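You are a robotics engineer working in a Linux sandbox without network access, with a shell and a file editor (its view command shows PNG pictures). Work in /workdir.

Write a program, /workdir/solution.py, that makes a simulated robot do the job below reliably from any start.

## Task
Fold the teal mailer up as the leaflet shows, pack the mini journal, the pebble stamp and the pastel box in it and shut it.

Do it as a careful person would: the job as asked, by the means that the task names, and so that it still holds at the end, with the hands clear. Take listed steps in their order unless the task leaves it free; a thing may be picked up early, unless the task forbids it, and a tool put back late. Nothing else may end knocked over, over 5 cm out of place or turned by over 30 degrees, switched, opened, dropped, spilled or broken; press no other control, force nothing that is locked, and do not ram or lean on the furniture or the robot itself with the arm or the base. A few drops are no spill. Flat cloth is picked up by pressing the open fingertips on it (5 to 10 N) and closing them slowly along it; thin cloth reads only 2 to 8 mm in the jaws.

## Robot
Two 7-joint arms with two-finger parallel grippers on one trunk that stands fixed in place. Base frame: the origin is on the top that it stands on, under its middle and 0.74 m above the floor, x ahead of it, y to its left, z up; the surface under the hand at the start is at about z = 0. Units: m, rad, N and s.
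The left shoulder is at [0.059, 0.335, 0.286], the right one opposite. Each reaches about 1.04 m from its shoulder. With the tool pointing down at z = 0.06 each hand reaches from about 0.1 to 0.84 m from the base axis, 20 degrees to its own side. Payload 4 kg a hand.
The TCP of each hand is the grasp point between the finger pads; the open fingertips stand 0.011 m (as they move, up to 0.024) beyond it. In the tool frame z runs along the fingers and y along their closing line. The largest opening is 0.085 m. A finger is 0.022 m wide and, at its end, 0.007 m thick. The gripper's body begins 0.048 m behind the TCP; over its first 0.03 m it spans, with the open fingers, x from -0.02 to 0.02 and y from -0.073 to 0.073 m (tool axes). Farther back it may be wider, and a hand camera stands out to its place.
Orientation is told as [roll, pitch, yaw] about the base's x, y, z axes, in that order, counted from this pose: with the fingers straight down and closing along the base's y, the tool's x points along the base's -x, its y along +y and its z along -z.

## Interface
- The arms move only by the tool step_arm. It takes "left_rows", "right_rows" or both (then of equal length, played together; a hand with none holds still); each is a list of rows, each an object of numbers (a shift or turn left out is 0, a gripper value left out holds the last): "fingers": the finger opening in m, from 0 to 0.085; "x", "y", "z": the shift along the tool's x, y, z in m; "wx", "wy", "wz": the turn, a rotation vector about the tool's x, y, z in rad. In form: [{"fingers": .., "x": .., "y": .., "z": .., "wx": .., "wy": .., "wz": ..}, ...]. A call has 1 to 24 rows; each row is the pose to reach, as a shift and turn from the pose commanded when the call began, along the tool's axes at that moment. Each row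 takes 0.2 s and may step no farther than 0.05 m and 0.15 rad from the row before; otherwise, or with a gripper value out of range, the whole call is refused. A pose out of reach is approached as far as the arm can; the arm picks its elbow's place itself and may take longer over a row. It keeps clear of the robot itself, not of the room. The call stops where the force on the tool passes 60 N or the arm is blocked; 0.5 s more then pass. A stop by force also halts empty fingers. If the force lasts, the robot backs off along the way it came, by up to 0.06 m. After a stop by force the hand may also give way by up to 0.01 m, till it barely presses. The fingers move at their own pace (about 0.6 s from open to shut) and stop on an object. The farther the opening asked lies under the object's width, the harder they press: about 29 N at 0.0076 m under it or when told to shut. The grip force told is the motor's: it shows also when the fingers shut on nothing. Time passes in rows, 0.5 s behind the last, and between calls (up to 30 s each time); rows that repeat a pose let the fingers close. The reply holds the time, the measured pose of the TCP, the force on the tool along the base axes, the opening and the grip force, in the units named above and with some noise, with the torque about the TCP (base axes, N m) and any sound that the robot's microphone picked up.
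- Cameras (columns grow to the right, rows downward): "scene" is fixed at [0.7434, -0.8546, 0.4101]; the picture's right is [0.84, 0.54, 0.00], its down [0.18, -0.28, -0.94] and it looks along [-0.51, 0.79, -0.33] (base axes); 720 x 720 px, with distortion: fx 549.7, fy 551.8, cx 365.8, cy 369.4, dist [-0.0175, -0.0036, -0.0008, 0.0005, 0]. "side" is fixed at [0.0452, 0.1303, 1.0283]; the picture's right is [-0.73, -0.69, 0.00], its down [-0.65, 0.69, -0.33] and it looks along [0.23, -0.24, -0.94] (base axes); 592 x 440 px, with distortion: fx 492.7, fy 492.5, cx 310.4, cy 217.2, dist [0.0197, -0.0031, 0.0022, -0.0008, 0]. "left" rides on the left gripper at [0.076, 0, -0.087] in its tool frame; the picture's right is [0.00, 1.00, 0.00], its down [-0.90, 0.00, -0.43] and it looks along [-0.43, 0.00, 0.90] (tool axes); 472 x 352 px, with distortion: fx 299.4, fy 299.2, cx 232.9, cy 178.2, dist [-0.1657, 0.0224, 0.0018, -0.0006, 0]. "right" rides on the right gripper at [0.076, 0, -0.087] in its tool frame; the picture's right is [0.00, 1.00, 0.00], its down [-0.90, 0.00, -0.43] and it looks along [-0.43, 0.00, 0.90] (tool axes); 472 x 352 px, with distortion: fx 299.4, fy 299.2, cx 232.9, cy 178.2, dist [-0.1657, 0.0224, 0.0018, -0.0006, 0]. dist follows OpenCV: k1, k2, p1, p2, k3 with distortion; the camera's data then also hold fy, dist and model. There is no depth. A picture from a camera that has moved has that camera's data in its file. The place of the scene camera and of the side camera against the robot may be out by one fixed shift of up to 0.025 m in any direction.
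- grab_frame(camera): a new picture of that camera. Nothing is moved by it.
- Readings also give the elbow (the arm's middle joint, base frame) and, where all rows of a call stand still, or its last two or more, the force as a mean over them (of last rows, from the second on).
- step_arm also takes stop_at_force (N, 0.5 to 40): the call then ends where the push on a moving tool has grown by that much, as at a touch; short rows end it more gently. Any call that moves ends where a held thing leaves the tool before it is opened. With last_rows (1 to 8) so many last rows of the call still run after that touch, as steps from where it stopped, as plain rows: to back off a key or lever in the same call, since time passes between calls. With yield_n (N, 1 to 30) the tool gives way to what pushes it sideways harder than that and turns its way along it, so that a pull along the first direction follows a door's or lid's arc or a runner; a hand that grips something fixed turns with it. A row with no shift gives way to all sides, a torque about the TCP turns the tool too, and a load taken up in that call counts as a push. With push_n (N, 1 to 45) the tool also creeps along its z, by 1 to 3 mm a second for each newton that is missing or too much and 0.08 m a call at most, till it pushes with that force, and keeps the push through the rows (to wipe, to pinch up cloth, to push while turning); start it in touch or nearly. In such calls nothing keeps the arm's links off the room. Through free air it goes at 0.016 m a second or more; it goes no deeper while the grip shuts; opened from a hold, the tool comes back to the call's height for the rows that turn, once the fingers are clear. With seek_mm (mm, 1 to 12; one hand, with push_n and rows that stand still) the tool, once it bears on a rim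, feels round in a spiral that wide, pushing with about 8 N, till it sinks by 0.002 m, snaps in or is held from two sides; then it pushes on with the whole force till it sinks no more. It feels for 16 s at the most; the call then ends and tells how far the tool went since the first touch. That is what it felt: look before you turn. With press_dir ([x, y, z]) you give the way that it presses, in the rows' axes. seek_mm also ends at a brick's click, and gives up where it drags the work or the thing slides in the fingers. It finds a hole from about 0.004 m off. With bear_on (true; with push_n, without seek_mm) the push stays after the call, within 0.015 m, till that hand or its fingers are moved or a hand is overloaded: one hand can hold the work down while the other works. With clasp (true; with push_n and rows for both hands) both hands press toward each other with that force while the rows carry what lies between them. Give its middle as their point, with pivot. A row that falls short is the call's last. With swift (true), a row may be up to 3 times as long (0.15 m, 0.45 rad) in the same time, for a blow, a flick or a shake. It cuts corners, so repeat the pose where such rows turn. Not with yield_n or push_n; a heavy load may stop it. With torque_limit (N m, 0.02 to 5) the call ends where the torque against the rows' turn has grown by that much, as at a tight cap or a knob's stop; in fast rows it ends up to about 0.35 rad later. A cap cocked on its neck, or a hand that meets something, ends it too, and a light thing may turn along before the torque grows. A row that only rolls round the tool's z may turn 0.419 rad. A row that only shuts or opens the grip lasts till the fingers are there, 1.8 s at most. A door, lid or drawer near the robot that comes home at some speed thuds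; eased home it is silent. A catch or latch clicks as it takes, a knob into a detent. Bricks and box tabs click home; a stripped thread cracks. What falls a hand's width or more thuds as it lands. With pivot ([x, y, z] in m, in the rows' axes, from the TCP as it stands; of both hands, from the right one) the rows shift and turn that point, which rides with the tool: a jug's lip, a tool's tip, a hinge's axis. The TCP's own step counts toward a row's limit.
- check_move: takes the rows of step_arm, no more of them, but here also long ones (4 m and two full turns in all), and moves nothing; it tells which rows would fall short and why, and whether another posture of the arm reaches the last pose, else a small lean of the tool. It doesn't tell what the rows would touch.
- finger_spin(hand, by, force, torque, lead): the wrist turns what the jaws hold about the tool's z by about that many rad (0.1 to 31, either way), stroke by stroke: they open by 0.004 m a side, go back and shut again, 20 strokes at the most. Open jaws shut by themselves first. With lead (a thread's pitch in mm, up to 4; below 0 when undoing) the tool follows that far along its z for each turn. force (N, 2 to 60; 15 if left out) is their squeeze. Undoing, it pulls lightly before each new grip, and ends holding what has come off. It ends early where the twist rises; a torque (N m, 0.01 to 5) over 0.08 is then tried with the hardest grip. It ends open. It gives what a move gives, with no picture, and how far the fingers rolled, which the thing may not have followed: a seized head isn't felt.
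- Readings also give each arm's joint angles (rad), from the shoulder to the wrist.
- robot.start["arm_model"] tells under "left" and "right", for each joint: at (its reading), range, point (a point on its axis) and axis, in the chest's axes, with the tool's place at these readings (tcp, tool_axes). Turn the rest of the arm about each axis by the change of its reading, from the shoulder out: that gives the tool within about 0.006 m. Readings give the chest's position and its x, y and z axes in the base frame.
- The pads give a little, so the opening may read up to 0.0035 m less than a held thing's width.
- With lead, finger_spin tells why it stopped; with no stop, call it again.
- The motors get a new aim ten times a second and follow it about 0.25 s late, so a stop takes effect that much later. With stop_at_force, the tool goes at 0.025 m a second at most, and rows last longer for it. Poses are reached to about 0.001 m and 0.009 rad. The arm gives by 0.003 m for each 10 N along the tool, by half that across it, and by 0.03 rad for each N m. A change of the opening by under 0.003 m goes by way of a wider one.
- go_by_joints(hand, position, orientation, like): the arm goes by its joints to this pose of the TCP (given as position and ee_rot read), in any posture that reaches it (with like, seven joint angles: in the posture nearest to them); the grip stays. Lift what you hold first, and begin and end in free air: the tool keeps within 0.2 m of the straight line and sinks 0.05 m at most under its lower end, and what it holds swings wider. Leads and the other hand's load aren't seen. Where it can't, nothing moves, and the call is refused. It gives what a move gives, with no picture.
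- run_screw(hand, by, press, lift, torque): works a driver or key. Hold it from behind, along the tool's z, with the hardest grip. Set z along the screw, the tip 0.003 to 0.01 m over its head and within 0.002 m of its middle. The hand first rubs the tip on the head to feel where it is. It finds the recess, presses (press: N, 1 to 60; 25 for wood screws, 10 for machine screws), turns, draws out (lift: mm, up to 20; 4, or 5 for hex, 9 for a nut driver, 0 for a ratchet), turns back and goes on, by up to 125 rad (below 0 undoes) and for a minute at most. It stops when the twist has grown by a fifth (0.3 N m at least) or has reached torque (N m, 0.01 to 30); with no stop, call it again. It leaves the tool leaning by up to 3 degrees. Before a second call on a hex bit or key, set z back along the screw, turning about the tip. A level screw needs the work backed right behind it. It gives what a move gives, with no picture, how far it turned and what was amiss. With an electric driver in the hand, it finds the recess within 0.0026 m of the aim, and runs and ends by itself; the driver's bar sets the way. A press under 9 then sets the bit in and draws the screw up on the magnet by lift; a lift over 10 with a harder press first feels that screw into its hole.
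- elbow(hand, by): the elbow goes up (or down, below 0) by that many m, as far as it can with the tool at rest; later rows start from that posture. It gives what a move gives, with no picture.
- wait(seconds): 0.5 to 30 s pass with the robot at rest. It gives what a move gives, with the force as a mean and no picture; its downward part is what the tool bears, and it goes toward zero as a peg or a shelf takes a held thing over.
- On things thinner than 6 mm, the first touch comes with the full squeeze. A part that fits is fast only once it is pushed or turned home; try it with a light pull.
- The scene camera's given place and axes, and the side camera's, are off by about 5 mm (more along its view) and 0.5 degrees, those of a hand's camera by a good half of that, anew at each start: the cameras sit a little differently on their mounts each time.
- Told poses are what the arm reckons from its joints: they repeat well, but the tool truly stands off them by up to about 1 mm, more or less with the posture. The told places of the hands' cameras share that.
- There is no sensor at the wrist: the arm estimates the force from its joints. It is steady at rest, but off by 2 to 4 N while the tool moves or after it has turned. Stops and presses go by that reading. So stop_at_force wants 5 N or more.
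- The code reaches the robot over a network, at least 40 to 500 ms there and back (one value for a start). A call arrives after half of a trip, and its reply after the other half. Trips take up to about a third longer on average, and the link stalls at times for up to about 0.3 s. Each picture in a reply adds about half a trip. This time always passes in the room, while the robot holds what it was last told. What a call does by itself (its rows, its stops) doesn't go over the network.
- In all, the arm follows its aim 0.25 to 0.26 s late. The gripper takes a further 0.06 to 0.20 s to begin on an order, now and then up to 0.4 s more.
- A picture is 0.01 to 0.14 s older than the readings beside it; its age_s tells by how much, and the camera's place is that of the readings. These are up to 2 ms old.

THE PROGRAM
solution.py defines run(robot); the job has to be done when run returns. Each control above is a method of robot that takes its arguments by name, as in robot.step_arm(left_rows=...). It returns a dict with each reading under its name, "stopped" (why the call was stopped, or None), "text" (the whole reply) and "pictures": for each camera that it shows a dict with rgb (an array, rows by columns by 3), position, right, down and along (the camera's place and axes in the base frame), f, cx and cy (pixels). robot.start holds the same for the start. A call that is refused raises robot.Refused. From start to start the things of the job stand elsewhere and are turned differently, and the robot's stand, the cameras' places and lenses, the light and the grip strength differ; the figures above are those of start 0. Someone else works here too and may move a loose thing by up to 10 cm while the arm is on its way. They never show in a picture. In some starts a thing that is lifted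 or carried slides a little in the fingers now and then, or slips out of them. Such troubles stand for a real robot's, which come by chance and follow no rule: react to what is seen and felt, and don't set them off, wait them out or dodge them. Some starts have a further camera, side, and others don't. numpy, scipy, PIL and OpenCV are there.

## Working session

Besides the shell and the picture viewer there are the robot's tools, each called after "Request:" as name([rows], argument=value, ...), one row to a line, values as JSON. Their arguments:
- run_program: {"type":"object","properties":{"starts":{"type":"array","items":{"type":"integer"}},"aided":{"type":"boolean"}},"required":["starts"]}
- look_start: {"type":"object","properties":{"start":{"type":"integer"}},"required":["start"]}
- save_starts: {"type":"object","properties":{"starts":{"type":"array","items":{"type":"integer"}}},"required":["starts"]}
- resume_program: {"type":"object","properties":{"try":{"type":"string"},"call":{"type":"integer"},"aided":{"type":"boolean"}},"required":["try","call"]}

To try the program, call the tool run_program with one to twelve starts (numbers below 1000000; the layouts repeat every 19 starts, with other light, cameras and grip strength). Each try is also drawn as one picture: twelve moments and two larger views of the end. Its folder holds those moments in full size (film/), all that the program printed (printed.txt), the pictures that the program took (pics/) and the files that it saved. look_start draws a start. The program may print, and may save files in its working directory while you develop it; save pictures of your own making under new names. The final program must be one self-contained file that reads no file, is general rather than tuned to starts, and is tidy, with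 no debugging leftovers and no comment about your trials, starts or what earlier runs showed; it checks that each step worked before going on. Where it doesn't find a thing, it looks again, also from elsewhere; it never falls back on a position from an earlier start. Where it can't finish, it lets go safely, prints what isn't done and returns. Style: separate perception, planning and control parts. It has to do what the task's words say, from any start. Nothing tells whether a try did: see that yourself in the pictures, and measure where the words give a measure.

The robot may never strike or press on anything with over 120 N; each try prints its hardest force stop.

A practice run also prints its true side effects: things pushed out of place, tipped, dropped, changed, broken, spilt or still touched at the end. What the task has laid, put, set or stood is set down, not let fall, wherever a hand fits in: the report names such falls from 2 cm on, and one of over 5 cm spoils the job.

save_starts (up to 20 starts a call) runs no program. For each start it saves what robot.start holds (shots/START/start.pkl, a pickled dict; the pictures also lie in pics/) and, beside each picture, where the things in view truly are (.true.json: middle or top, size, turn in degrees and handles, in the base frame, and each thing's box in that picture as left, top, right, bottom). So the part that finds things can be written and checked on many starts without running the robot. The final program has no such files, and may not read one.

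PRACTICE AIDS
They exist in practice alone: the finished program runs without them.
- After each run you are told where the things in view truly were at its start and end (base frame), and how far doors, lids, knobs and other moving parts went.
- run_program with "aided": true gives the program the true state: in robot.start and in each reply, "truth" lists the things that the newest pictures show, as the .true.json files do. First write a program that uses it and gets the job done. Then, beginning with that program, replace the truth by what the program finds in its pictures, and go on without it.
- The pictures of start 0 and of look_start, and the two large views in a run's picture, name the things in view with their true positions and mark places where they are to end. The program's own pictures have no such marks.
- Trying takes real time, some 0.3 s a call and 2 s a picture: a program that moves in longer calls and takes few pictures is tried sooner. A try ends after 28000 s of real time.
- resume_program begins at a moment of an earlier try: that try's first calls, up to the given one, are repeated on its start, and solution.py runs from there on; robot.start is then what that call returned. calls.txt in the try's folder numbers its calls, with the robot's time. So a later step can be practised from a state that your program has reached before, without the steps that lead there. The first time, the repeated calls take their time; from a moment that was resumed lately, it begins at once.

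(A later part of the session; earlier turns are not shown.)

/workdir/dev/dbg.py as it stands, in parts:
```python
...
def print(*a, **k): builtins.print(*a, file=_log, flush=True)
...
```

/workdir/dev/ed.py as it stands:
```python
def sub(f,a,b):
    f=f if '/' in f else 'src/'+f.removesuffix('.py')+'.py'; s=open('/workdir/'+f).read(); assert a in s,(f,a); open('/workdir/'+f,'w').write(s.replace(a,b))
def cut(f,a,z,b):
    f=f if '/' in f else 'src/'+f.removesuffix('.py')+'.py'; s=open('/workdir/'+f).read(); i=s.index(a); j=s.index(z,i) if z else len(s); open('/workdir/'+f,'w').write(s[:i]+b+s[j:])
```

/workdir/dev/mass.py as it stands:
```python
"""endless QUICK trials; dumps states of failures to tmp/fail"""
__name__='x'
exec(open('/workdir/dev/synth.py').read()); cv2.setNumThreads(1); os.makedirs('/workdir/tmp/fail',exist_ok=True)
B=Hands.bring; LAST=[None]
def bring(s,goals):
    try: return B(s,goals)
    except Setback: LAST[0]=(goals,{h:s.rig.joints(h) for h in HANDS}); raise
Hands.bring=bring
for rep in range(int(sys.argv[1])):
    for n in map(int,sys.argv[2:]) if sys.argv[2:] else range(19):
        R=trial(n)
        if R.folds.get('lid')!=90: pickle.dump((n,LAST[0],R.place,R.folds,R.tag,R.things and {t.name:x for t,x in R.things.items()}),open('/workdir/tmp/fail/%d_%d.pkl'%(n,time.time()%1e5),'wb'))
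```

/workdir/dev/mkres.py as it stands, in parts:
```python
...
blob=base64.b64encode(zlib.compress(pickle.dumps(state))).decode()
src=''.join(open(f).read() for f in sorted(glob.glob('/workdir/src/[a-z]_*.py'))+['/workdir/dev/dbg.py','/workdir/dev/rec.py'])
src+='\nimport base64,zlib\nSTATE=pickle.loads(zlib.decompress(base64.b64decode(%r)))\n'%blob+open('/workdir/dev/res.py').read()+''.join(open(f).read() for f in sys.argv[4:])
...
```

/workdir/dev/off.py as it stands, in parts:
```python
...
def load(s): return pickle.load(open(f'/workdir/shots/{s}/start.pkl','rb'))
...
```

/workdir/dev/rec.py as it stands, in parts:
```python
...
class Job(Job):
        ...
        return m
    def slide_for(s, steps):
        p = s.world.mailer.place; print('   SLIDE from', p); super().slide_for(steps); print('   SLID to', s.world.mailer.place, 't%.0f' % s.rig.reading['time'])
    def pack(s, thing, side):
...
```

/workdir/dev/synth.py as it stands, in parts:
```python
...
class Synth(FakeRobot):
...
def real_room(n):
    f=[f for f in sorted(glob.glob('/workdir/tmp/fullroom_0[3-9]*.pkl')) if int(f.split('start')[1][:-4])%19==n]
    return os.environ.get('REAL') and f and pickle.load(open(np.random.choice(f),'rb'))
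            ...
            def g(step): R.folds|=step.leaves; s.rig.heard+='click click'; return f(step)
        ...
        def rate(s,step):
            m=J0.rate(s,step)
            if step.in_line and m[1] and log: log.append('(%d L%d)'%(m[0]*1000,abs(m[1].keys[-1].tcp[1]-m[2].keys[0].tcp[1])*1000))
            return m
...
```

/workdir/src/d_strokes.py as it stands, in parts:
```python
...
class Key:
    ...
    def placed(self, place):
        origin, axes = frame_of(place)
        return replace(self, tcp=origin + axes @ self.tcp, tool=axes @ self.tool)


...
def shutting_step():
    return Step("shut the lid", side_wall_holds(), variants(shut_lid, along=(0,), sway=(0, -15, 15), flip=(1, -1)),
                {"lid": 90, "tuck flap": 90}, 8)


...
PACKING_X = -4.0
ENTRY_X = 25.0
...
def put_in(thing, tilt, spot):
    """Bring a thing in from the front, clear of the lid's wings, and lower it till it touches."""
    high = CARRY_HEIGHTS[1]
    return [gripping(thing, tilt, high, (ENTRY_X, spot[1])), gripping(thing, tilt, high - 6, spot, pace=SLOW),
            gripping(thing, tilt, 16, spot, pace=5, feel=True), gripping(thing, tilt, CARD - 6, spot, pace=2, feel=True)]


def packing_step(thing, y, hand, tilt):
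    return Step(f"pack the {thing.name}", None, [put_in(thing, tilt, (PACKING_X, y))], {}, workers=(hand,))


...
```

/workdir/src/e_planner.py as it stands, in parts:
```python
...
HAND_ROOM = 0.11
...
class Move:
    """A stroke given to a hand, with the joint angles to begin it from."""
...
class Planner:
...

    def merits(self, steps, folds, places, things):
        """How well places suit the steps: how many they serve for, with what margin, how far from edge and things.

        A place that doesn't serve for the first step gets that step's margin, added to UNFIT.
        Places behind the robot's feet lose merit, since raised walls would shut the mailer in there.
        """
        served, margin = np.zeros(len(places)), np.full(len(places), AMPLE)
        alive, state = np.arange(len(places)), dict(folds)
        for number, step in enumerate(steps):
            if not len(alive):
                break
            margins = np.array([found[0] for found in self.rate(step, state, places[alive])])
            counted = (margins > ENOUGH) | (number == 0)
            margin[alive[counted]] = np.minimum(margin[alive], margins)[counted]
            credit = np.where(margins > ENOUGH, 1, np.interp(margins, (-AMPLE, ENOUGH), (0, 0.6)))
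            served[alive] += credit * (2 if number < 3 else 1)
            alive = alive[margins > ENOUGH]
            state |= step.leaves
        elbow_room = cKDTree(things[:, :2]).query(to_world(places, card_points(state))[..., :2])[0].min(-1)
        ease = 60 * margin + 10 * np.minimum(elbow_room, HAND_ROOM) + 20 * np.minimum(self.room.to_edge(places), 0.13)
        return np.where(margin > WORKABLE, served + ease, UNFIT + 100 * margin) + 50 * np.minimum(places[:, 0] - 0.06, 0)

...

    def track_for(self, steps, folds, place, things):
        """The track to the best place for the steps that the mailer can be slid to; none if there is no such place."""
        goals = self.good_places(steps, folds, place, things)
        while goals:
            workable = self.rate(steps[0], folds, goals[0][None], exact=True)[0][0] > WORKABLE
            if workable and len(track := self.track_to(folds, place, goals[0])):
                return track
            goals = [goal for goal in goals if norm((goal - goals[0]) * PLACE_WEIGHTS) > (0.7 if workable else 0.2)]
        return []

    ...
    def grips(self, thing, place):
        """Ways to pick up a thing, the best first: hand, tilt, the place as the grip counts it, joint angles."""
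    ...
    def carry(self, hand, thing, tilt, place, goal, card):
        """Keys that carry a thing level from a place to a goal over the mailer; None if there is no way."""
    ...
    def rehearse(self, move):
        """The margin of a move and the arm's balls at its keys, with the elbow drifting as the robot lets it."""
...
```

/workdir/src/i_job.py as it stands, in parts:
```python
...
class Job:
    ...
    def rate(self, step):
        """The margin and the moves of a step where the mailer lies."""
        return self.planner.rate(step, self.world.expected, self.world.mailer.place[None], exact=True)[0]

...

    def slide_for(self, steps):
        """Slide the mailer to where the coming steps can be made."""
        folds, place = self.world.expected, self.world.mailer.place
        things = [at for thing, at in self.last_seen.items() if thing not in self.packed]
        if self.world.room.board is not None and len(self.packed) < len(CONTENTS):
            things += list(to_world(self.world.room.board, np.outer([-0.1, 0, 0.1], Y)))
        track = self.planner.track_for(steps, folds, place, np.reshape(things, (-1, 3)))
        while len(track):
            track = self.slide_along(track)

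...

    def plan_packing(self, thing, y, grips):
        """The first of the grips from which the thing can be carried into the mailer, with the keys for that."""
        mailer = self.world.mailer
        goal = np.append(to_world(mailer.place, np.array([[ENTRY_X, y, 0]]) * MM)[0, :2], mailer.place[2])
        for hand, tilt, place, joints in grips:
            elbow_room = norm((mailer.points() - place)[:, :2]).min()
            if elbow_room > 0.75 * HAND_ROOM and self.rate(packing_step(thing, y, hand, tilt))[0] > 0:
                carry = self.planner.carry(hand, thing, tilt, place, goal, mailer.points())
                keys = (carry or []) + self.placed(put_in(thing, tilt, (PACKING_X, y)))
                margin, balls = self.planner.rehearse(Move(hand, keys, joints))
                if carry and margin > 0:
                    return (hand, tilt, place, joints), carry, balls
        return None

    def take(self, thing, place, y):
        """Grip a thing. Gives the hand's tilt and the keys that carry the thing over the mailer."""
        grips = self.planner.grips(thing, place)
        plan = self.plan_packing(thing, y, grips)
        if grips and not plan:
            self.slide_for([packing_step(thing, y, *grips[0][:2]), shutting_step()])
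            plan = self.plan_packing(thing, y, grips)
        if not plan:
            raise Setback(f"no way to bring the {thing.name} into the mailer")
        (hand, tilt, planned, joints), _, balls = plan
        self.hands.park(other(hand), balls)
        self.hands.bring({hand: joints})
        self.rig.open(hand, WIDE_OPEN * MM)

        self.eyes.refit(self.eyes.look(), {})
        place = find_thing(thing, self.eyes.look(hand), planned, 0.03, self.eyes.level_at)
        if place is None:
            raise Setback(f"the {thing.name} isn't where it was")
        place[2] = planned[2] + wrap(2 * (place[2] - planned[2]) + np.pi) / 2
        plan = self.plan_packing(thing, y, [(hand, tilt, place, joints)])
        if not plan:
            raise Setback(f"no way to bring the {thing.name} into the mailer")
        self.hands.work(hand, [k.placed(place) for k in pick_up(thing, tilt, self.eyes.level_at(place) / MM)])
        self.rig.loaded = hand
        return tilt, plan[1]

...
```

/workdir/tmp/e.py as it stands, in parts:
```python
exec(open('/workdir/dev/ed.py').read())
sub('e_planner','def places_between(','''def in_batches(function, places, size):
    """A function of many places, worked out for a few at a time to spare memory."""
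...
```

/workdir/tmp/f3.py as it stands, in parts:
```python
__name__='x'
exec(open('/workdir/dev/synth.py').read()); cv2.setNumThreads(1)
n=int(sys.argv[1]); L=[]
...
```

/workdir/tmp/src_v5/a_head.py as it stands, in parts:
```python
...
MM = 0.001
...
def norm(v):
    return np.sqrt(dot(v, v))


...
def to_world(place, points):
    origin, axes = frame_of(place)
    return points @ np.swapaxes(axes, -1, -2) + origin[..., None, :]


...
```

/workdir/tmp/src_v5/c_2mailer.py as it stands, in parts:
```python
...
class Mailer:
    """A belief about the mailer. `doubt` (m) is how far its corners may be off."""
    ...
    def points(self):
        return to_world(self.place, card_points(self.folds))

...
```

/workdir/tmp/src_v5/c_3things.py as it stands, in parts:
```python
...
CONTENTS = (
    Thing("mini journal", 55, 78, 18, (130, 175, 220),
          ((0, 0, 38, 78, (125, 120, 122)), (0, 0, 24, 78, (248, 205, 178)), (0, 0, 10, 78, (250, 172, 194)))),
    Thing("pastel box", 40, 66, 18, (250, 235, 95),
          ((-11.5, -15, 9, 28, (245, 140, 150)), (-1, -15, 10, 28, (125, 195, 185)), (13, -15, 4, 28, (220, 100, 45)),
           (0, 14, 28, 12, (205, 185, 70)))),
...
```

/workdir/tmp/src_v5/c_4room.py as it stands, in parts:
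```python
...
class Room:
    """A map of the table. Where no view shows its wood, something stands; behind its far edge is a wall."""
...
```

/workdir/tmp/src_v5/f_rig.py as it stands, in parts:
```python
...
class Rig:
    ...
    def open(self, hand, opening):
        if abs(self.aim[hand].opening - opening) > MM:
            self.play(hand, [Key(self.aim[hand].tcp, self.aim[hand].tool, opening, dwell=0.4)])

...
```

```bash
cd /workdir && cat runs/045_start1158/log.txt | cut -c1-150; grep -h "no way to bring" tmp/o1.txt | cut -c100-900; cat dev/st.py; cat src/h_eyes.py
```

```text
   margin 28 right
   lever10
   fit 0.02 [ 0.5 -0.4 -0.1] d0.4 |  BOX 254 -146 29.2
   H36/17
   fit 0.02 [ 0.5 -0.2 -0.1] d0.5 | 
   .in give [11 -2  3] w0
   .lift give [ 9 -3  4] w0
   .in give [6 0 2] w0
   .lift give [2 0 1] w0
front=51 BOX 254 -148 28.6
## end  call 24 t300 real 104
 min 25 339 z6 yaw-43 tilt0; pas 163 189 z6 yaw-44 tilt0; peb 98 263 z6 yaw-52 tilt0
[0.05 -9]<Attempt 1 failed: no way to bring the pastel box into the mailer>[0.01 -1]<Attempt 2 failed: no way to bring the pastel box into the mailer>[0.00 -1]<Attempt 3 failed: no way to bring the pastel box into the mailer>[0.00 1]<Attempt 4 failed: no way to bring the pastel box into the mailer>[0.00 0]<Attempt 5 failed: no way to bring the pastel box into the mailer><Stopped (too many failed attempts). Not done: pack it, shut it.> sim 1248s cpu 63s {}
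"""planner state of a recorded run: P,r=state('028_start506',call)"""
import os
exec(open('/workdir/dev/rp.py').read())
def state(name,call=10**9):
    R=Run(name); cache='/workdir/tmp/fullroom_%s.pkl'%name
    if not os.path.exists(cache):
        S=[r for b in R.batches(0) for r in b]; first=next(b for j in range(1,len(R.files)) for b in R.batches(j)); mounts={r['camera']:r['mount'] for r in S+first}
        views=[R.view(r,mounts[r['camera']]) for r in S]; m=Mailer(*first[0]['belief'],0.0005)
        fixed=[v for v in views if v.camera not in HANDS]; nf=len({v.camera for v in fixed}); around=[v for v in views if v.camera in HANDS][-4:]
        pickle.dump(Room(views,m,find_board(around[:2]+fixed[-nf:],m.middle(),0.65)).__dict__,open(cache,'wb'))
    room=Room.__new__(Room); room.__dict__=pickle.load(open(cache,'rb'))
    r=[r for f in R.files[1:] for r in records(f) if r['call']<=call][-1]
    return Planner(R.arms,room),r
def roommap(room,shapes,fn='/workdir/tmp/m.png'):
    im=np.full(MAP_CELLS.shape[:2]+(3,),255,np.uint8); im[room.support(MAP_CELLS)>0]=(200,255,200); im[(MAP_CELLS@room.axes)[...,0]>room.front]=(150,150,150); im[room.clearance(MAP_CELLS+.005*Z)<=0]=(80,80,200)
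    im=cv2.resize(im,None,fx=4,fy=4,interpolation=0); px=lambda P:np.int32(((P-MAP_CORNER)/CELL+.5)[...,1::-1]*4)
    for y in(-.335,0,.335): cv2.circle(im,px(np.array([.059*abs(y)/.335,y,0])).tolist(),20,(0,0,0),1)
    for (pl,folds),c in zip(shapes,itertools.cycle([(200,120,0),(0,140,255),(200,0,200)])):
        for n,(A,s) in panel_frames(folds).items(): cv2.polylines(im,[px(to_world(pl,panel_corners(n)@A.T+s))],1,c)
    cv2.imwrite(fn,im[140:620,100:860])
# ======================================================================
# Control: looking
# ======================================================================

SURVEY_HEIGHT = 0.36
NEARBY = (0.13, 0.13, 0.7)
TELLING_AREA = 0.0008


@dataclass
class World:
    """What is known: the mailer as last seen, the angles that the finished steps leave, and the room."""
    mailer: Mailer = None
    room: Room = None
    expected: dict = field(default_factory=dict)


class Eyes:
    """Takes pictures, from other places where that is needed, and keeps the world up to date."""

    def __init__(self, rig, planner, hands, world):
        self.rig, self.planner, self.hands, self.world = rig, planner, hands, world
        self.fixed = [camera for camera in rig.robot.start["pictures"] if camera not in HANDS]
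        self.mounts = {camera: np.zeros(6) for camera in (*self.fixed, *HANDS)}

    def look(self, *cameras):
        """Views from the named cameras, or from all."""
        shape = np.vstack([arm.outward_shape(self.rig.joints(hand), self.rig.opening(hand))
                           for hand, arm in self.rig.arms.items()])
        views = [View(name, self.rig.picture(name), self.mounts[name], shape) for name in cameras or self.mounts]
        if self.rig.loaded:
            for view in views:
                view.overlook(np.append(self.rig.pose(self.rig.loaded)[0] - 0.015 * Z, 0.058))
        return views

    def look_at(self, point, distance, earlier=(), hands=HANDS):
        """A hand's view of a point, steep and unlike the earlier views; none if no hand gets there."""
        options = []
        for hand in hands:
            postures, slants = self.planner.viewpoints(hand, point, distance, self.world.mailer.points())
            for joints, slant in zip(postures, slants):
                across = self.rig.arms[hand].forward(joints)[1][:, 1]
                novelty = min([norm(across - view.axes[0]) for view in earlier if view.camera == hand], default=1)
                cost = slant / 15 + norm((joints - self.rig.joints(hand)) * JOINT_WEIGHTS) - 3 * novelty
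                options.append((cost, hand, joints))
        for _, hand, joints in sorted(options, key=lambda option: option[0])[:4]:
            with contextlib.suppress(Setback):
                self.hands.park(other(hand), self.rig.arms[hand].balls(joints)[None], 0.12)
                self.hands.bring({hand: joints})
                self.rig.open(hand, WIDE_OPEN * MM)
                return self.look(hand)
        return []

    def survey(self):
        """Find the flat mailer, calibrate the cameras on it and map the table."""
        views = self.look()
        for hand in HANDS:
            with contextlib.suppress(Setback):
                self.rig.shift(hand, max(0.0, SURVEY_HEIGHT - self.rig.pose(hand)[0][2]) * Z)
        views += self.look(*HANDS)
        self.calibrate(views)
        self.map_room(views, find_board(views, self.world.mailer.middle(), 0.65))
        for _ in range(3):
            close = self.look(*self.fixed)
            for hand, distance in itertools.product(HANDS, (0.48, 0.32, 0.45, 0.32)):
                close += self.look_at(self.world.mailer.middle(), distance, close, [hand])
            close += self.look(*self.fixed)
            views += close
            if self.calibrate(close):
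                break
        else:
            raise GiveUp("the flat mailer wasn't found")
        self.map_room(views, self.world.room.board)
        around = []
        for bearing in (90, 145, 215, 270):
            around += self.look_at(self.world.mailer.middle() + 0.38 * self.world.room.axes @ heading(bearing), 0.5)
        board = find_board(around[:2] + self.look(*self.fixed), self.world.mailer.middle(), 0.65)
        self.map_room(views + around, board)

    def calibrate(self, views):
        """Fit the flat mailer and the camera mounts together. Tells whether all views agree with the result."""
        for mount in self.mounts.values():
            mount[:] = 0
        mailer = Mailer(np.array([0.35, 0.0, 0.0]), {}).searched(views, (0.45, 0.7, np.pi))
        self.world.mailer = mailer = mailer.fitted(views, {}, self.mounts).fitted(views, {}, self.mounts)
        card, something_else = np.transpose([mailer.coverage([view]) for view in views])
        return card.sum() > 0.2 and np.all(something_else < 0.05 * card + 0.001)

    def map_room(self, views, board):
        self.world.room = self.planner.room = Room(views, self.world.mailer, board)

    def refit(self, views, folds, changed=()):
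        """Fit the mailer anew, searching nearby if it has been moved. Tells whether it is seen well."""
        guess = replace(self.world.mailer, folds=self.world.mailer.folds | folds)
        expected = self.world.expected | folds
        for search in (False, True):
            mailer = guess.searched(views, NEARBY) if search else guess
            if changed or search:
                mailer = mailer.fitted(views, expected)
            for crease in changed:
                mailer = mailer.with_best_angle(views, crease)
            mailer = mailer.fitted(views, expected | {crease: mailer.folds[crease] for crease in changed})
            if mailer.shows_in(views):
                self.world.mailer = mailer
                return True
        return False

    def track(self, folds=None, changed=()):
        """Measure the mailer, at need from elsewhere. Gives the views that showed it."""
        views = self.look()
        for attempt in range(4):
            if self.refit(views, folds or {}, changed if attempt < 2 else list(self.world.expected) + list(changed)):
                return views
            self.hands.let_go()
            views = views[-5:] + self.look_at(self.world.mailer.middle(), 0.42, views) + self.look(*self.fixed)
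        raise Setback("the mailer doesn't show as it should")

    def shows_fold(self, step):
        """Whether the crease that a step works on stands where the step should leave it."""
        crease, angle = next(iter(step.leaves.items()))
        before = {name: self.world.expected.get(name, 0) for name in step.leaves}
        undone = step.mishap or {crease: min(before[crease], angle - 45)}

        def looks_done(lead):
            mailer = self.world.mailer
            rival = replace(mailer, folds=mailer.folds | undone)
            return (mailer.folds[crease] >= angle - step.shortfall
                    and mailer.agreement(views) > rival.agreement(views) + lead)

        views = self.track(step.leaves, [crease])
        if looks_done(TELLING_AREA):
            return True
        for _ in range(2):
            views += self.look_at(self.world.mailer.middle(), 0.42, views)
        views += self.look(*self.fixed)
        self.refit(views, step.leaves, list(step.leaves))
        if looks_done(-TELLING_AREA):
            return True
        if not self.refit(views, before):
            self.refit(views, before, list(before))
        return False

    def find(self, thing, centres, radius):
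        """The place of a thing, looked for round each of the centres in turn."""
        for centre in centres:
            views = self.look_at(centre * [1, 1, 0], 0.4)
            place = find_thing(thing, views + self.look(*self.fixed), centre, radius, self.level_at)
            if place is not None:
                return place
        raise Setback(f"the {thing.name} doesn't show")

    def slip_in_hand(self, thing, tilt):
        """How far (mm, along the mailer's X) a thing held over the mailer sits off its place in the fingers."""
        axes, yaws = frame_of(self.world.mailer.place)[1], self.world.mailer.place[2] + np.array([-1, 1]) * np.pi / 2
        foot = self.rig.pose(self.rig.loaded)[0] - axes @ gripping(thing, tilt, 0).tcp
        place, score = best_match(thing, self.look(self.rig.loaded), foot, 0.025, yaws, 2, foot[2] + thing.height * MM)
        return (place - foot)[:2] @ axes[:2, 0] / MM if score > 0.25 else 0.0

    def level_at(self, place):
        return CARD * MM if lies_inside(self.world.mailer.relative(place)) else self.world.room.level_at(place)
```

```bash
cd /workdir && cat > tmp/f6.py <<'E'
__name__='x'
exec(open('/workdir/dev/synth.py').read())
n,_,place,folds,tag,things=pickle.load(open(sys.argv[1],'rb')); print(place,things)
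for f in [f for f in sorted(glob.glob('/workdir/tmp/fullroom_0[3-9]*.pkl')) if int(f.split('start')[1][:-4])%19==n]:
    R=Synth(n); job=Job(R); room=Room.__new__(Room); room.__dict__=pickle.load(open(f,'rb')); job.world.room=job.planner.room=room
    m=job.world.mailer=Mailer(place,folds,0); job.world.expected=folds; t=CONTENTS[1]; y=-21; P=job.planner
    goal=np.append(to_world(place,np.array([[ENTRY_X,y,0]])*MM)[0,:2],place[2])
    for hand,tilt,at,q in P.grips(t,things[t.name][0]):
        c=P.carry(hand,t,tilt,at,goal,m.points())
        print(f[-10:],hand,tilt,at,norm((m.points()-at)[:,:2]).min(),job.rate(packing_step(t,y,hand,tilt))[0],bool(c),c and P.rehearse(Move(hand,c+job.placed(put_in(t,tilt,(PACKING_X,y))),q))[0])
E
OMP_NUM_THREADS=1 python3 tmp/f6.py tmp/fail/1_30824.pkl; ls -lt tmp/fail | head -4
```

```text
[ 0.198 -0.104 -2.168] {'mini journal': [array([ 0.241, -0.13 , -0.598]), 0.003, array([-0.004,  0.049,  1.571])], 'pastel box': [array([ 0.348,  0.029, -0.209]), 0.006], 'pebble stamp': [array([ 0.378,  0.123, -0.349]), 0.006]}
art533.pkl left 0 [ 0.348  0.029 -1.78 ] 0.06936481603709761 0.030548342676955758 True 0.0605125134640508
art533.pkl left 0 [0.348 0.029 1.361] 0.06936481603709761 0.030548342676955758 True 0.06070109850168228
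art533.pkl right 0 [ 0.348  0.029 -1.78 ] 0.06936481603709761 0.014319799218514154 True 0.011217449517329007
art533.pkl right 0 [0.348 0.029 1.361] 0.06936481603709761 0.014319799218514154 True 0.012716150729957925
art533.pkl left 13 [ 0.348  0.029 -1.78 ] 0.06936481603709761 0.03061011653602123 True 0.06101150459051132
art533.pkl left 13 [0.348 0.029 1.361] 0.06936481603709761 0.03061011653602123 True 0.0610115641951561
art533.pkl right 13 [ 0.348  0.029 -1.78 ] 0.06936481603709761 -1.0 True -1.0
art533.pkl right 13 [0.348 0.029 1.361] 0.06936481603709761 -1.0 True -1.0
art533.pkl left 26 [ 0.348  0.029 -1.78 ] 0.06936481603709761 0.023852131962776184 True 0.023839972615242004
art533.pkl left 26 [0.348 0.029 1.361] 0.06936481603709761 0.023852131962776184 True 0.023813746571540832
art533.pkl right 26 [ 0.348  0.029 -1.78 ] 0.06936481603709761 -1.0 True -1.0
art533.pkl right 26 [0.348 0.029 1.361] 0.06936481603709761 -1.0 True -1.0
art761.pkl left 0 [ 0.348  0.029 -1.78 ] 0.06936481603709761 0.030548342676955758 True 0.06070092713832855
art761.pkl left 0 [0.348 0.029 1.361] 0.06936481603709761 0.030548342676955758 True 0.06070109850168228
art761.pkl right 0 [ 0.348  0.029 -1.78 ] 0.06936481603709761 0.014319799218514154 True 0.015000375024826644
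art761.pkl right 0 [0.348 0.029 1.361] 0.06936481603709761 0.014319799218514154 True 0.012776069220312285
art761.pkl left 13 [ 0.348  0.029 -1.78 ] 0.06936481603709761 0.03061011653602123 True 0.05808148480636707
art761.pkl left 13 [0.348 0.029 1.361] 0.06936481603709761 0.03061011653602123 True 0.0610115641951561
art761.pkl right 13 [ 0.348  0.029 -1.78 ] 0.06936481603709761 -1.0 True -1.0
art761.pkl right 13 [0.348 0.029 1.361] 0.06936481603709761 -1.0 False None
art761.pkl left 26 [ 0.348  0.029 -1.78 ] 0.06936481603709761 0.023852131962776184 True 0.02383913815021515
art761.pkl left 26 [0.348 0.029 1.361] 0.06936481603709761 0.023852131962776184 False None
art761.pkl right 26 [ 0.348  0.029 -1.78 ] 0.06936481603709761 -1.0 True -1.0
art761.pkl right 26 [0.348 0.029 1.361] 0.06936481603709761 -1.0 True -1.0
rt1008.pkl left 0 [ 0.348  0.029 -1.78 ] 0.06936481603709761 0.030548342676955758 True 0.06070092713832855
rt1008.pkl left 0 [0.348 0.029 1.361] 0.06936481603709761 0.030548342676955758 True 0.06070109850168228
rt1008.pkl right 0 [ 0.348  0.029 -1.78 ] 0.06936481603709761 0.014319799218514154 True 0.014979189525509999
rt1008.pkl right 0 [0.348 0.029 1.361] 0.06936481603709761 0.014319799218514154 True 0.012038799908703506
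rt1008.pkl left 13 [ 0.348  0.029 -1.78 ] 0.06936481603709761 0.03061011653602123 True 0.05953041517734528
rt1008.pkl left 13 [0.348 0.029 1.361] 0.06936481603709761 0.03061011653602123 True 0.06019129657745362
rt1008.pkl right 13 [ 0.348  0.029 -1.78 ] 0.06936481603709761 -1.0 True -1.0
rt1008.pkl right 13 [0.348 0.029 1.361] 0.06936481603709761 -1.0 True -1.0
rt1008.pkl left 26 [ 0.348  0.029 -1.78 ] 0.06936481603709761 0.023852131962776184 True 0.023838542103767395
rt1008.pkl left 26 [0.348 0.029 1.361] 0.06936481603709761 0.023852131962776184 False None
rt1008.pkl right 26 [ 0.348  0.029 -1.78 ] 0.06936481603709761 -1.0 True -1.0
rt1008.pkl right 26 [0.348 0.029 1.361] 0.06936481603709761 -1.0 True -1.0
total 4
-rw-r--r-- 1 agent agent 811 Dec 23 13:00 1_30824.pkl
```

```bash
cd /workdir && python3 - <<'E'
exec(open('dev/ed.py').read())
sub('e_planner','''    def track_for(self, steps, folds, place, things):
        """The track to the best place for the steps that the mailer can be slid to; none if there is no such place."""
''','''    def track_for(self, steps, folds, place, things, suits):
        """The track to the best place for the steps that suits and can be slid to; none if there is no such place."""
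''')
sub('e_planner','workable = self.rate(steps[0]','workable = suits(goals[0]) and self.rate(steps[0]')
sub('i_job','''    def slide_for(self, steps):
        """Slide the mailer to where the coming steps can be made."""''','''    def slide_for(self, steps, suits=lambda place: True):
        """Slide the mailer to a place that suits, where the coming steps can be made."""''')
sub('i_job','np.reshape(things, (-1, 3)))','np.reshape(things, (-1, 3)), suits)')
cut('i_job','    def plan_packing(','    def take(','''    def plan_packing(self, thing, y, grips, mailer_at):
        """The first of the grips from which the thing can be carried into the mailer, with the keys for that."""
        card = replace(self.world.mailer, place=mailer_at).points()
        goal = np.append(to_world(mailer_at, np.array([[ENTRY_X, y, 0]]) * MM)[0, :2], mailer_at[2])
        for hand, tilt, place, joints in grips:
            step, elbow_room = packing_step(thing, y, hand, tilt), norm((card - place)[:, :2]).min()
            if elbow_room > 0.75 * HAND_ROOM and self.planner.rate_at(step, self.world.expected, mailer_at)[0] > 0:
                carry = self.planner.carry(hand, thing, tilt, place, goal, card)
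                keys = (carry or []) + [k.placed(mailer_at) for k in step.strokes[0]]
                margin, balls = self.planner.rehearse(Move(hand, keys, joints))
                if carry and margin > 0:
                    return (hand, tilt, place, joints), carry, balls
        return None

''')
sub('i_job','''        plan = self.plan_packing(thing, y, grips)
        if grips and not plan:
            self.slide_for([packing_step(thing, y, *grips[0][:2]), shutting_step()])
            plan = self.plan_packing(thing, y, grips)
''','''        plan_at = functools.partial(self.plan_packing, thing, y, grips)
        plan = plan_at(self.world.mailer.place)
        if grips and not plan:
            self.slide_for([packing_step(thing, y, *grips[0][:2]), shutting_step()], plan_at)
            plan = plan_at(self.world.mailer.place)
''')
sub('i_job','[(hand, tilt, place, joints)])','[(hand, tilt, place, joints)], self.world.mailer.place)')
sub('i_job','self.planner.rate(step, self.world.expected, self.world.mailer.place[None], exact=True)[0]','self.planner.rate_at(step, self.world.expected, self.world.mailer.place)')
sub('e_planner','self.rate(steps[0], folds, goals[0][None], exact=True)[0][0]','self.rate_at(steps[0], folds, goals[0])[0]')
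sub('e_planner','    def merits(','''    def rate_at(self, step, folds, place):
        """The margin and the moves of a step, rehearsed at one place."""
        return self.rate(step, folds, place[None], exact=True)[0]

    def merits(''')
sub('dev/rec.py','def slide_for(s, steps):','def slide_for(s, *a):')
sub('dev/rec.py','super().slide_for(steps)','super().slide_for(*a)')
E
cat >> tmp/f6.py <<'E'
    t0=time.time(); g=P.grips(t,things[t.name][0]); tr=P.track_for([packing_step(t,y,*g[0][:2]),shutting_step()],folds,place,np.array([things[t.name][0]]),functools.partial(job.plan_packing,t,y,g)); print('TRACK',len(tr),tr[-1:],time.time()-t0)
E
export OMP_NUM_THREADS=1 OPENBLAS_NUM_THREADS=1 QUICK=1 REAL=1
(python3 -u dev/mass.py 1 18 12 > tmp/o1.txt 2>&1 &) ; python3 tmp/f6.py tmp/fail/1_30824.pkl | grep -v '^art'; python3 -u dev/mass.py 1 3; sleep 15; cat tmp/o1.txt;  dev/mk dev/rec.py
```

```text
[ 0.198 -0.104 -2.168] {'mini journal': [array([ 0.241, -0.13 , -0.598]), 0.003, array([-0.004,  0.049,  1.571])], 'pastel box': [array([ 0.348,  0.029, -0.209]), 0.006], 'pebble stamp': [array([ 0.378,  0.123, -0.349]), 0.006]}
TRACK 3 [[ 0.171 -0.095 -2.247]] 3.9658963680267334
TRACK 3 [[ 0.17  -0.133 -2.169]] 3.6686747074127197
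rt1008.pkl left 0 [ 0.348  0.029 -1.78 ] 0.06936481603709761 0.030548342676955758 True 0.06070092713832855
rt1008.pkl left 0 [0.348 0.029 1.361] 0.06936481603709761 0.030548342676955758 True 0.06070109850168228
rt1008.pkl right 0 [ 0.348  0.029 -1.78 ] 0.06936481603709761 0.014319799218514154 True 0.014982208918823174
rt1008.pkl right 0 [0.348 0.029 1.361] 0.06936481603709761 0.014319799218514154 True 0.011554170760504993
rt1008.pkl left 13 [ 0.348  0.029 -1.78 ] 0.06936481603709761 0.03061011653602123 True 0.05996517145633698
rt1008.pkl left 13 [0.348 0.029 1.361] 0.06936481603709761 0.03061011653602123 True 0.060934283375740056
rt1008.pkl right 13 [ 0.348  0.029 -1.78 ] 0.06936481603709761 -1.0 True -1.0
rt1008.pkl right 13 [0.348 0.029 1.361] 0.06936481603709761 -1.0 True -1.0
rt1008.pkl left 26 [ 0.348  0.029 -1.78 ] 0.06936481603709761 0.023852131962776184 False None
rt1008.pkl left 26 [0.348 0.029 1.361] 0.06936481603709761 0.023852131962776184 True 0.02380878448486328
rt1008.pkl right 26 [ 0.348  0.029 -1.78 ] 0.06936481603709761 -1.0 True -1.0
rt1008.pkl right 26 [0.348 0.029 1.361] 0.06936481603709761 -1.0 True -1.0
TRACK 3 [[ 0.18  -0.127 -2.27 ]] 3.6371726989746094
3 survey 0s [0. 0. 0.](28 L10).[0.19 -14](28 L6).......[0.14 23]..............PPP.<The mailer is folded, packed and shut.> sim 1161s cpu 39s {}
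18 survey 0s [0. 0. 0.](28 L10).(-30 L0)[0.07 -52](25 L5).....[0.07 9]..[0.11 43]...........[0.07 145]...PPP.<The mailer is folded, packed and shut.> sim 1356s cpu 52s {}
12 survey 0s [0. 0. 0.](28 L10).(27 L12)..[0.14 38]...................PPP.<The mailer is folded, packed and shut.> sim 1120s cpu 29s {}
```

Request:
run_program(starts=[1312,1334,1359,1380,1405,1406,1430,1451,1471,1491,1512,1536], aided=true)

```text
start 1312: the program ran to its end; ended at 1492 s after 3147 calls; force stops 2, the hardest at 60 N; side effects: none; picture: runs/046_start1312/film.png
truly, at the start (base frame, m): teal mailer middle [0.144, -0.129, 0.002], turned 83.0 degrees; mini journal middle [0.404, 0.225, 0.015], turned -11.0 degrees; teal mailer inside top [0.14, -0.129, 0.003], turned 83.0 degrees; pebble stamp middle [0.378, 0.123, 0.016], turned -20.0 degrees; pastel box middle [0.348, 0.029, 0.015], turned -12.0 degrees; narrow walnut board middle [0.379, 0.133, 0.003], turned -15.0 degrees; teal mailer right front ear middle [0.245, -0.021, 0.002], turned to -0.0 degrees (shut 90.0, open 0.0); teal mailer right inner wall middle [0.168, 0.068, 0.002], turned to 0.0 degrees (shut 90.0, open 0.0); teal mailer right wall top middle [0.164, 0.034, 0.002], turned to 0.0 degrees (shut 90.0, open 0.0); teal mailer left front ear middle [0.216, -0.259, 0.002], turned to -0.0 degrees (shut 90.0, open 0.0); teal mailer right outer wall middle [0.16, 0.0, 0.002], turned to -0.0 degrees (shut 90.0, open 0.0); teal mailer front wall middle [0.232, -0.14, 0.002], turned to 0.0 degrees (shut 90.0, open 0.0)
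truly, at the end (base frame, m): teal mailer middle [0.13, -0.136, 0.002], turned 88.0 degrees; mini journal middle [0.404, 0.225, 0.015], turned -11.0 degrees; teal mailer inside top [0.126, -0.136, 0.003], turned 88.0 degrees; pebble stamp middle [0.378, 0.123, 0.016], turned -20.0 degrees; pastel box middle [0.348, 0.029, 0.015], turned -12.0 degrees; teal mailer tuck flap middle [-0.127, -0.127, 0.002], turned to 0.0 degrees (shut 90.0, open 0.0); teal mailer back wall middle [0.042, -0.133, 0.002], turned to 0.0 degrees (shut 90.0, open 0.0); teal mailer lid middle [-0.044, -0.13, 0.002], turned to -0.1 degrees (shut 90.0, open 0.0); teal mailer left back ear middle [0.04, -0.253, 0.002], turned to 0.4 degrees (shut 90.0, open 0.0); teal mailer left lid wing middle [-0.048, -0.24, 0.002], turned to -0.0 degrees (shut 90.0, open 0.0); teal mailer left outer wall middle [0.126, -0.266, 0.002], turned to 0.4 degrees (shut 90.0, open 0.0); teal mailer right lid wing middle [-0.041, -0.02, 0.002], turned to 0.1 degrees (shut 90.0, open 0.0); teal mailer right back ear middle [0.048, -0.013, 0.002], turned to 0.4 degrees (shut 90.0, open 0.0); teal mailer left wall top middle [0.125, -0.3, 0.002], turned to -0.1 degrees (shut 90.0, open 0.0); teal mailer front wall middle [0.207, -0.138, 0.026], turned to 50.4 degrees (shut 90.0, open 0.0); teal mailer left inner wall middle [0.124, -0.335, 0.002], turned to -0.1 degrees (shut 90.0, open 0.0)
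truly, parts that move: teal mailer right front ear turns from 90 (shut) to 0 (open) degrees: -0 at the start, -0 to 0.4 on the way, 0.4 at the end; teal mailer right inner wall turns from 90 (shut) to 0 (open) degrees: 0 at the start, 0 to 0 on the way, -0 at the end; teal mailer right wall top turns from 90 (shut) to 0 (open) degrees: 0 at the start, 0 to 0 on the way, -0 at the end; teal mailer left front ear turns from 90 (shut) to 0 (open) degrees: -0 at the start, -0 to 0.7 on the way, 0.7 at the end; teal mailer right outer wall turns from 90 (shut) to 0 (open) degrees: -0 at the start, -0 to 0.4 on the way, 0.3 at the end; teal mailer front wall turns from 90 (shut) to 0 (open) degrees: 0 at the start, 0 to 52 on the way, 50.4 at the end; teal mailer right back ear turns from 90 (shut) to 0 (open) degrees: 0 at the start, 0 to 0.4 on the way, 0.4 at the end; teal mailer back wall turns from 90 (shut) to 0 (open) degrees: -0 at the start, -0 to 0.1 on the way, 0 at the end

start 1334: the program ran to its end; ended at 1569 s after 808 calls; force stops 2, the hardest at 60 N; side effects: none; picture: runs/046_start1334/film.png
truly, at the start (base frame, m): teal mailer middle [0.208, -0.259, 0.002], turned -35.0 degrees; mini journal middle [0.643, -0.475, 0.015], turned -81.0 degrees; teal mailer inside top [0.21, -0.256, 0.003], turned -35.0 degrees; pebble stamp middle [0.538, -0.487, 0.016], turned -90.0 degrees; pastel box middle [0.44, -0.491, 0.015], turned -82.0 degrees; leaflet middle [0.466, 0.074, 0.133], turned -43.0 degrees; teal mailer tuck flap middle [0.354, -0.048, 0.002], turned to -0.0 degrees (shut 90.0, open 0.0); teal mailer lid middle [0.307, -0.116, 0.002], turned to -0.0 degrees (shut 90.0, open 0.0); teal mailer left lid wing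 middle [0.216, -0.053, 0.002], turned to 0.0 degrees (shut 90.0, open 0.0); teal mailer right lid wing middle [0.398, -0.178, 0.002], turned to 0.0 degrees (shut 90.0, open 0.0); narrow walnut board middle [0.547, -0.484, 0.003], turned -85.0 degrees; teal mailer right inner wall middle [0.371, -0.373, 0.002], turned to 0.0 degrees (shut 90.0, open 0.0); teal mailer back wall middle [0.258, -0.187, 0.002], turned to -0.0 degrees (shut 90.0, open 0.0); teal mailer right wall top middle [0.343, -0.353, 0.002], turned to 0.0 degrees (shut 90.0, open 0.0); teal mailer right front ear middle [0.257, -0.399, 0.002], turned to -0.0 degrees (shut 90.0, open 0.0); teal mailer left back ear middle [0.158, -0.12, 0.002], turned to 0.0 degrees (shut 90.0, open 0.0)
truly, at the end (base frame, m): teal mailer middle [0.447, -0.204, 0.002], turned 134.0 degrees; mini journal middle [0.643, -0.475, 0.015], turned -81.0 degrees; teal mailer inside top [0.444, -0.207, 0.003], turned 134.0 degrees; pebble stamp middle [0.538, -0.487, 0.016], turned -90.0 degrees; pastel box middle [0.44, -0.491, 0.015], turned -82.0 degrees; teal mailer tuck flap middle [0.347, -0.301, 0.175], turned to 17.4 degrees (shut 90.0, open 0.0); teal mailer left lid wing middle [0.456, -0.349, 0.107], turned to 0.4 degrees (shut 90.0, open 0.0); teal mailer lid middle [0.38, -0.269, 0.107], turned to -37.5 degrees (shut 90.0, open 0.0); teal mailer right lid wing middle [0.303, -0.19, 0.107], turned to -0.9 degrees (shut 90.0, open 0.0); leaflet middle [0.466, 0.074, 0.133], turned -43.0 degrees; teal mailer left inner wall middle [0.522, -0.282, 0.066], turned to 66.7 degrees (shut 90.0, open 0.0); teal mailer left wall top middle [0.543, -0.304, 0.054], turned to 45.2 degrees (shut 90.0, open 0.0); teal mailer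 back wall middle [0.405, -0.244, 0.033], turned to 88.1 degrees (shut 90.0, open 0.0); teal mailer left back ear middle [0.49, -0.296, 0.032], turned to 88.3 degrees (shut 90.0, open 0.0); teal mailer left outer wall middle [0.529, -0.29, 0.026], turned to 50.4 degrees (shut 90.0, open 0.0); teal mailer right back ear middle [0.357, -0.158, 0.032], turned to 88.3 degrees (shut 90.0, open 0.0)
truly, parts that move: teal mailer tuck flap turns from 90 (shut) to 0 (open) degrees: -0 at the start, -10 to 78 on the way, 17.4 at the end; teal mailer lid turns from 90 (shut) to 0 (open) degrees: -0 at the start, -69.9 to 6 on the way, -37.5 at the end; teal mailer left lid wing turns from 90 (shut) to 0 (open) degrees: 0 at the start, 0 to 0.7 on the way, 0.4 at the end; teal mailer right lid wing turns from 90 (shut) to 0 (open) degrees: 0 at the start, -1.2 to 0.4 on the way, -0.9 at the end; teal mailer right inner wall turns from 90 (shut) to 0 (open) degrees: 0 at the start, 0 to 0 on the way, -0 at the end; teal mailer back wall turns from 90 (shut) to 0 (open) degrees: -0 at the start, -0.1 to 159.9 on the way, 88.1 at the end; teal mailer right wall top turns from 90 (shut) to 0 (open) degrees: 0 at the start, -0.1 to 1.9 on the way, 0.7 at the end; teal mailer right front ear turns from 90 (shut) to 0 (open) degrees: -0 at the start, -73.3 to 151.8 on the way, 88.1 at the end

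start 1359: the program ran to its end; ended at 1878 s after 938 calls; force stops 0; side effects: none; picture: runs/046_start1359/film.png
truly, at the start (base frame, m): teal mailer middle [0.246, -0.412, 0.002], turned -56.0 degrees; mini journal middle [0.622, -0.499, 0.015], turned 8.0 degrees; teal mailer inside top [0.25, -0.41, 0.003], turned -56.0 degrees; pebble stamp middle [0.631, -0.605, 0.016], turned -1.0 degrees; pastel box middle [0.634, -0.703, 0.015], turned 7.0 degrees; teal mailer right back ear middle [0.385, -0.463, 0.002], turned to 0.0 degrees (shut 90.0, open 0.0); teal mailer right wall top middle [0.339, -0.549, 0.002], turned to 0.0 degrees (shut 90.0, open 0.0); teal mailer right inner wall middle [0.358, -0.577, 0.002], turned to 0.0 degrees (shut 90.0, open 0.0); teal mailer right outer wall middle [0.319, -0.52, 0.002], turned to -0.0 degrees (shut 90.0, open 0.0); teal mailer right lid wing middle [0.453, -0.405, 0.002], turned to 0.0 degrees (shut 90.0, open 0.0); teal mailer back wall middle [0.319, -0.363, 0.002], turned to -0.0 degrees (shut 90.0, open 0.0); teal mailer right front ear middle [0.242, -0.56, 0.002], turned to -0.0 degrees (shut 90.0, open 0.0); teal mailer lid middle [0.39, -0.314, 0.002], turned to -0.0 degrees (shut 90.0, open 0.0); narrow walnut board middle [0.629, -0.595, 0.003], turned 4.0 degrees; teal mailer front wall middle [0.174, -0.462, 0.002], turned to 0.0 degrees (shut 90.0, open 0.0); teal mailer tuck flap middle [0.459, -0.267, 0.002], turned to -0.0 degrees (shut 90.0, open 0.0)
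truly, at the end (base frame, m): teal mailer middle [0.341, -0.2, 0.002], turned -72.0 degrees; teal mailer right wall top middle [0.371, -0.291, 0.064], turned to 93.4 degrees (shut 90.0, open 0.0); teal mailer right lid wing middle [0.369, -0.283, 0.039], turned to 90.4 degrees (shut 90.0, open 0.0); teal mailer right outer wall middle [0.372, -0.294, 0.033], turned to 89.6 degrees (shut 90.0, open 0.0); teal mailer lid middle [0.342, -0.2, 0.062], turned to 91.2 degrees (shut 90.0, open 0.0); teal mailer right inner wall middle [0.37, -0.287, 0.033], turned to 85.9 degrees (shut 90.0, open 0.0); teal mailer right front ear middle [0.34, -0.301, 0.032], turned to 89.5 degrees (shut 90.0, open 0.0); teal mailer back wall middle [0.394, -0.183, 0.033], turned to 91.2 degrees (shut 90.0, open 0.0); teal mailer front wall middle [0.287, -0.218, 0.033], turned to 88.5 degrees (shut 90.0, open 0.0); teal mailer tuck flap middle [0.29, -0.217, 0.032], turned to 88.4 degrees (shut 90.0, open 0.0); teal mailer left wall top middle [0.312, -0.11, 0.064], turned to 91.7 degrees (shut 90.0, open 0.0); leaflet middle [0.648, -0.155, 0.133], turned -61.0 degrees; teal mailer left inner wall middle [0.313, -0.114, 0.033], turned to 87.7 degrees (shut 90.0, open 0.0); teal mailer left outer wall middle [0.311, -0.107, 0.033], turned to 89.6 degrees (shut 90.0, open 0.0); teal mailer left front ear middle [0.281, -0.12, 0.032], turned to 89.5 degrees (shut 90.0, open 0.0)
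truly, parts that move: teal mailer right back ear turns from 90 (shut) to 0 (open) degrees: 0 at the start, -77.5 to 153.2 on the way, 89.5 at the end; teal mailer right wall top turns from 90 (shut) to 0 (open) degrees: 0 at the start, -1.1 to 98.9 on the way, 93.4 at the end; teal mailer right inner wall turns from 90 (shut) to 0 (open) degrees: 0 at the start, -0.1 to 109.3 on the way, 85.9 at the end; teal mailer right outer wall turns from 90 (shut) to 0 (open) degrees: -0 at the start, -0.2 to 90.4 on the way, 89.6 at the end; teal mailer right lid wing turns from 90 (shut) to 0 (open) degrees: 0 at the start, 0 to 155.7 on the way, 90.4 at the end; teal mailer back wall turns from 90 (shut) to 0 (open) degrees: -0 at the start, -0.1 to 160.8 on the way, 91.2 at the end; teal mailer right front ear turns from 90 (shut) to 0 (open) degrees: -0 at the start, -67.1 to 155.8 on the way, 89.5 at the end; teal mailer lid turns from 90 (shut) to 0 (open) degrees: -0 at the start, -69 to 91.2 on the way, 91.2 at the end

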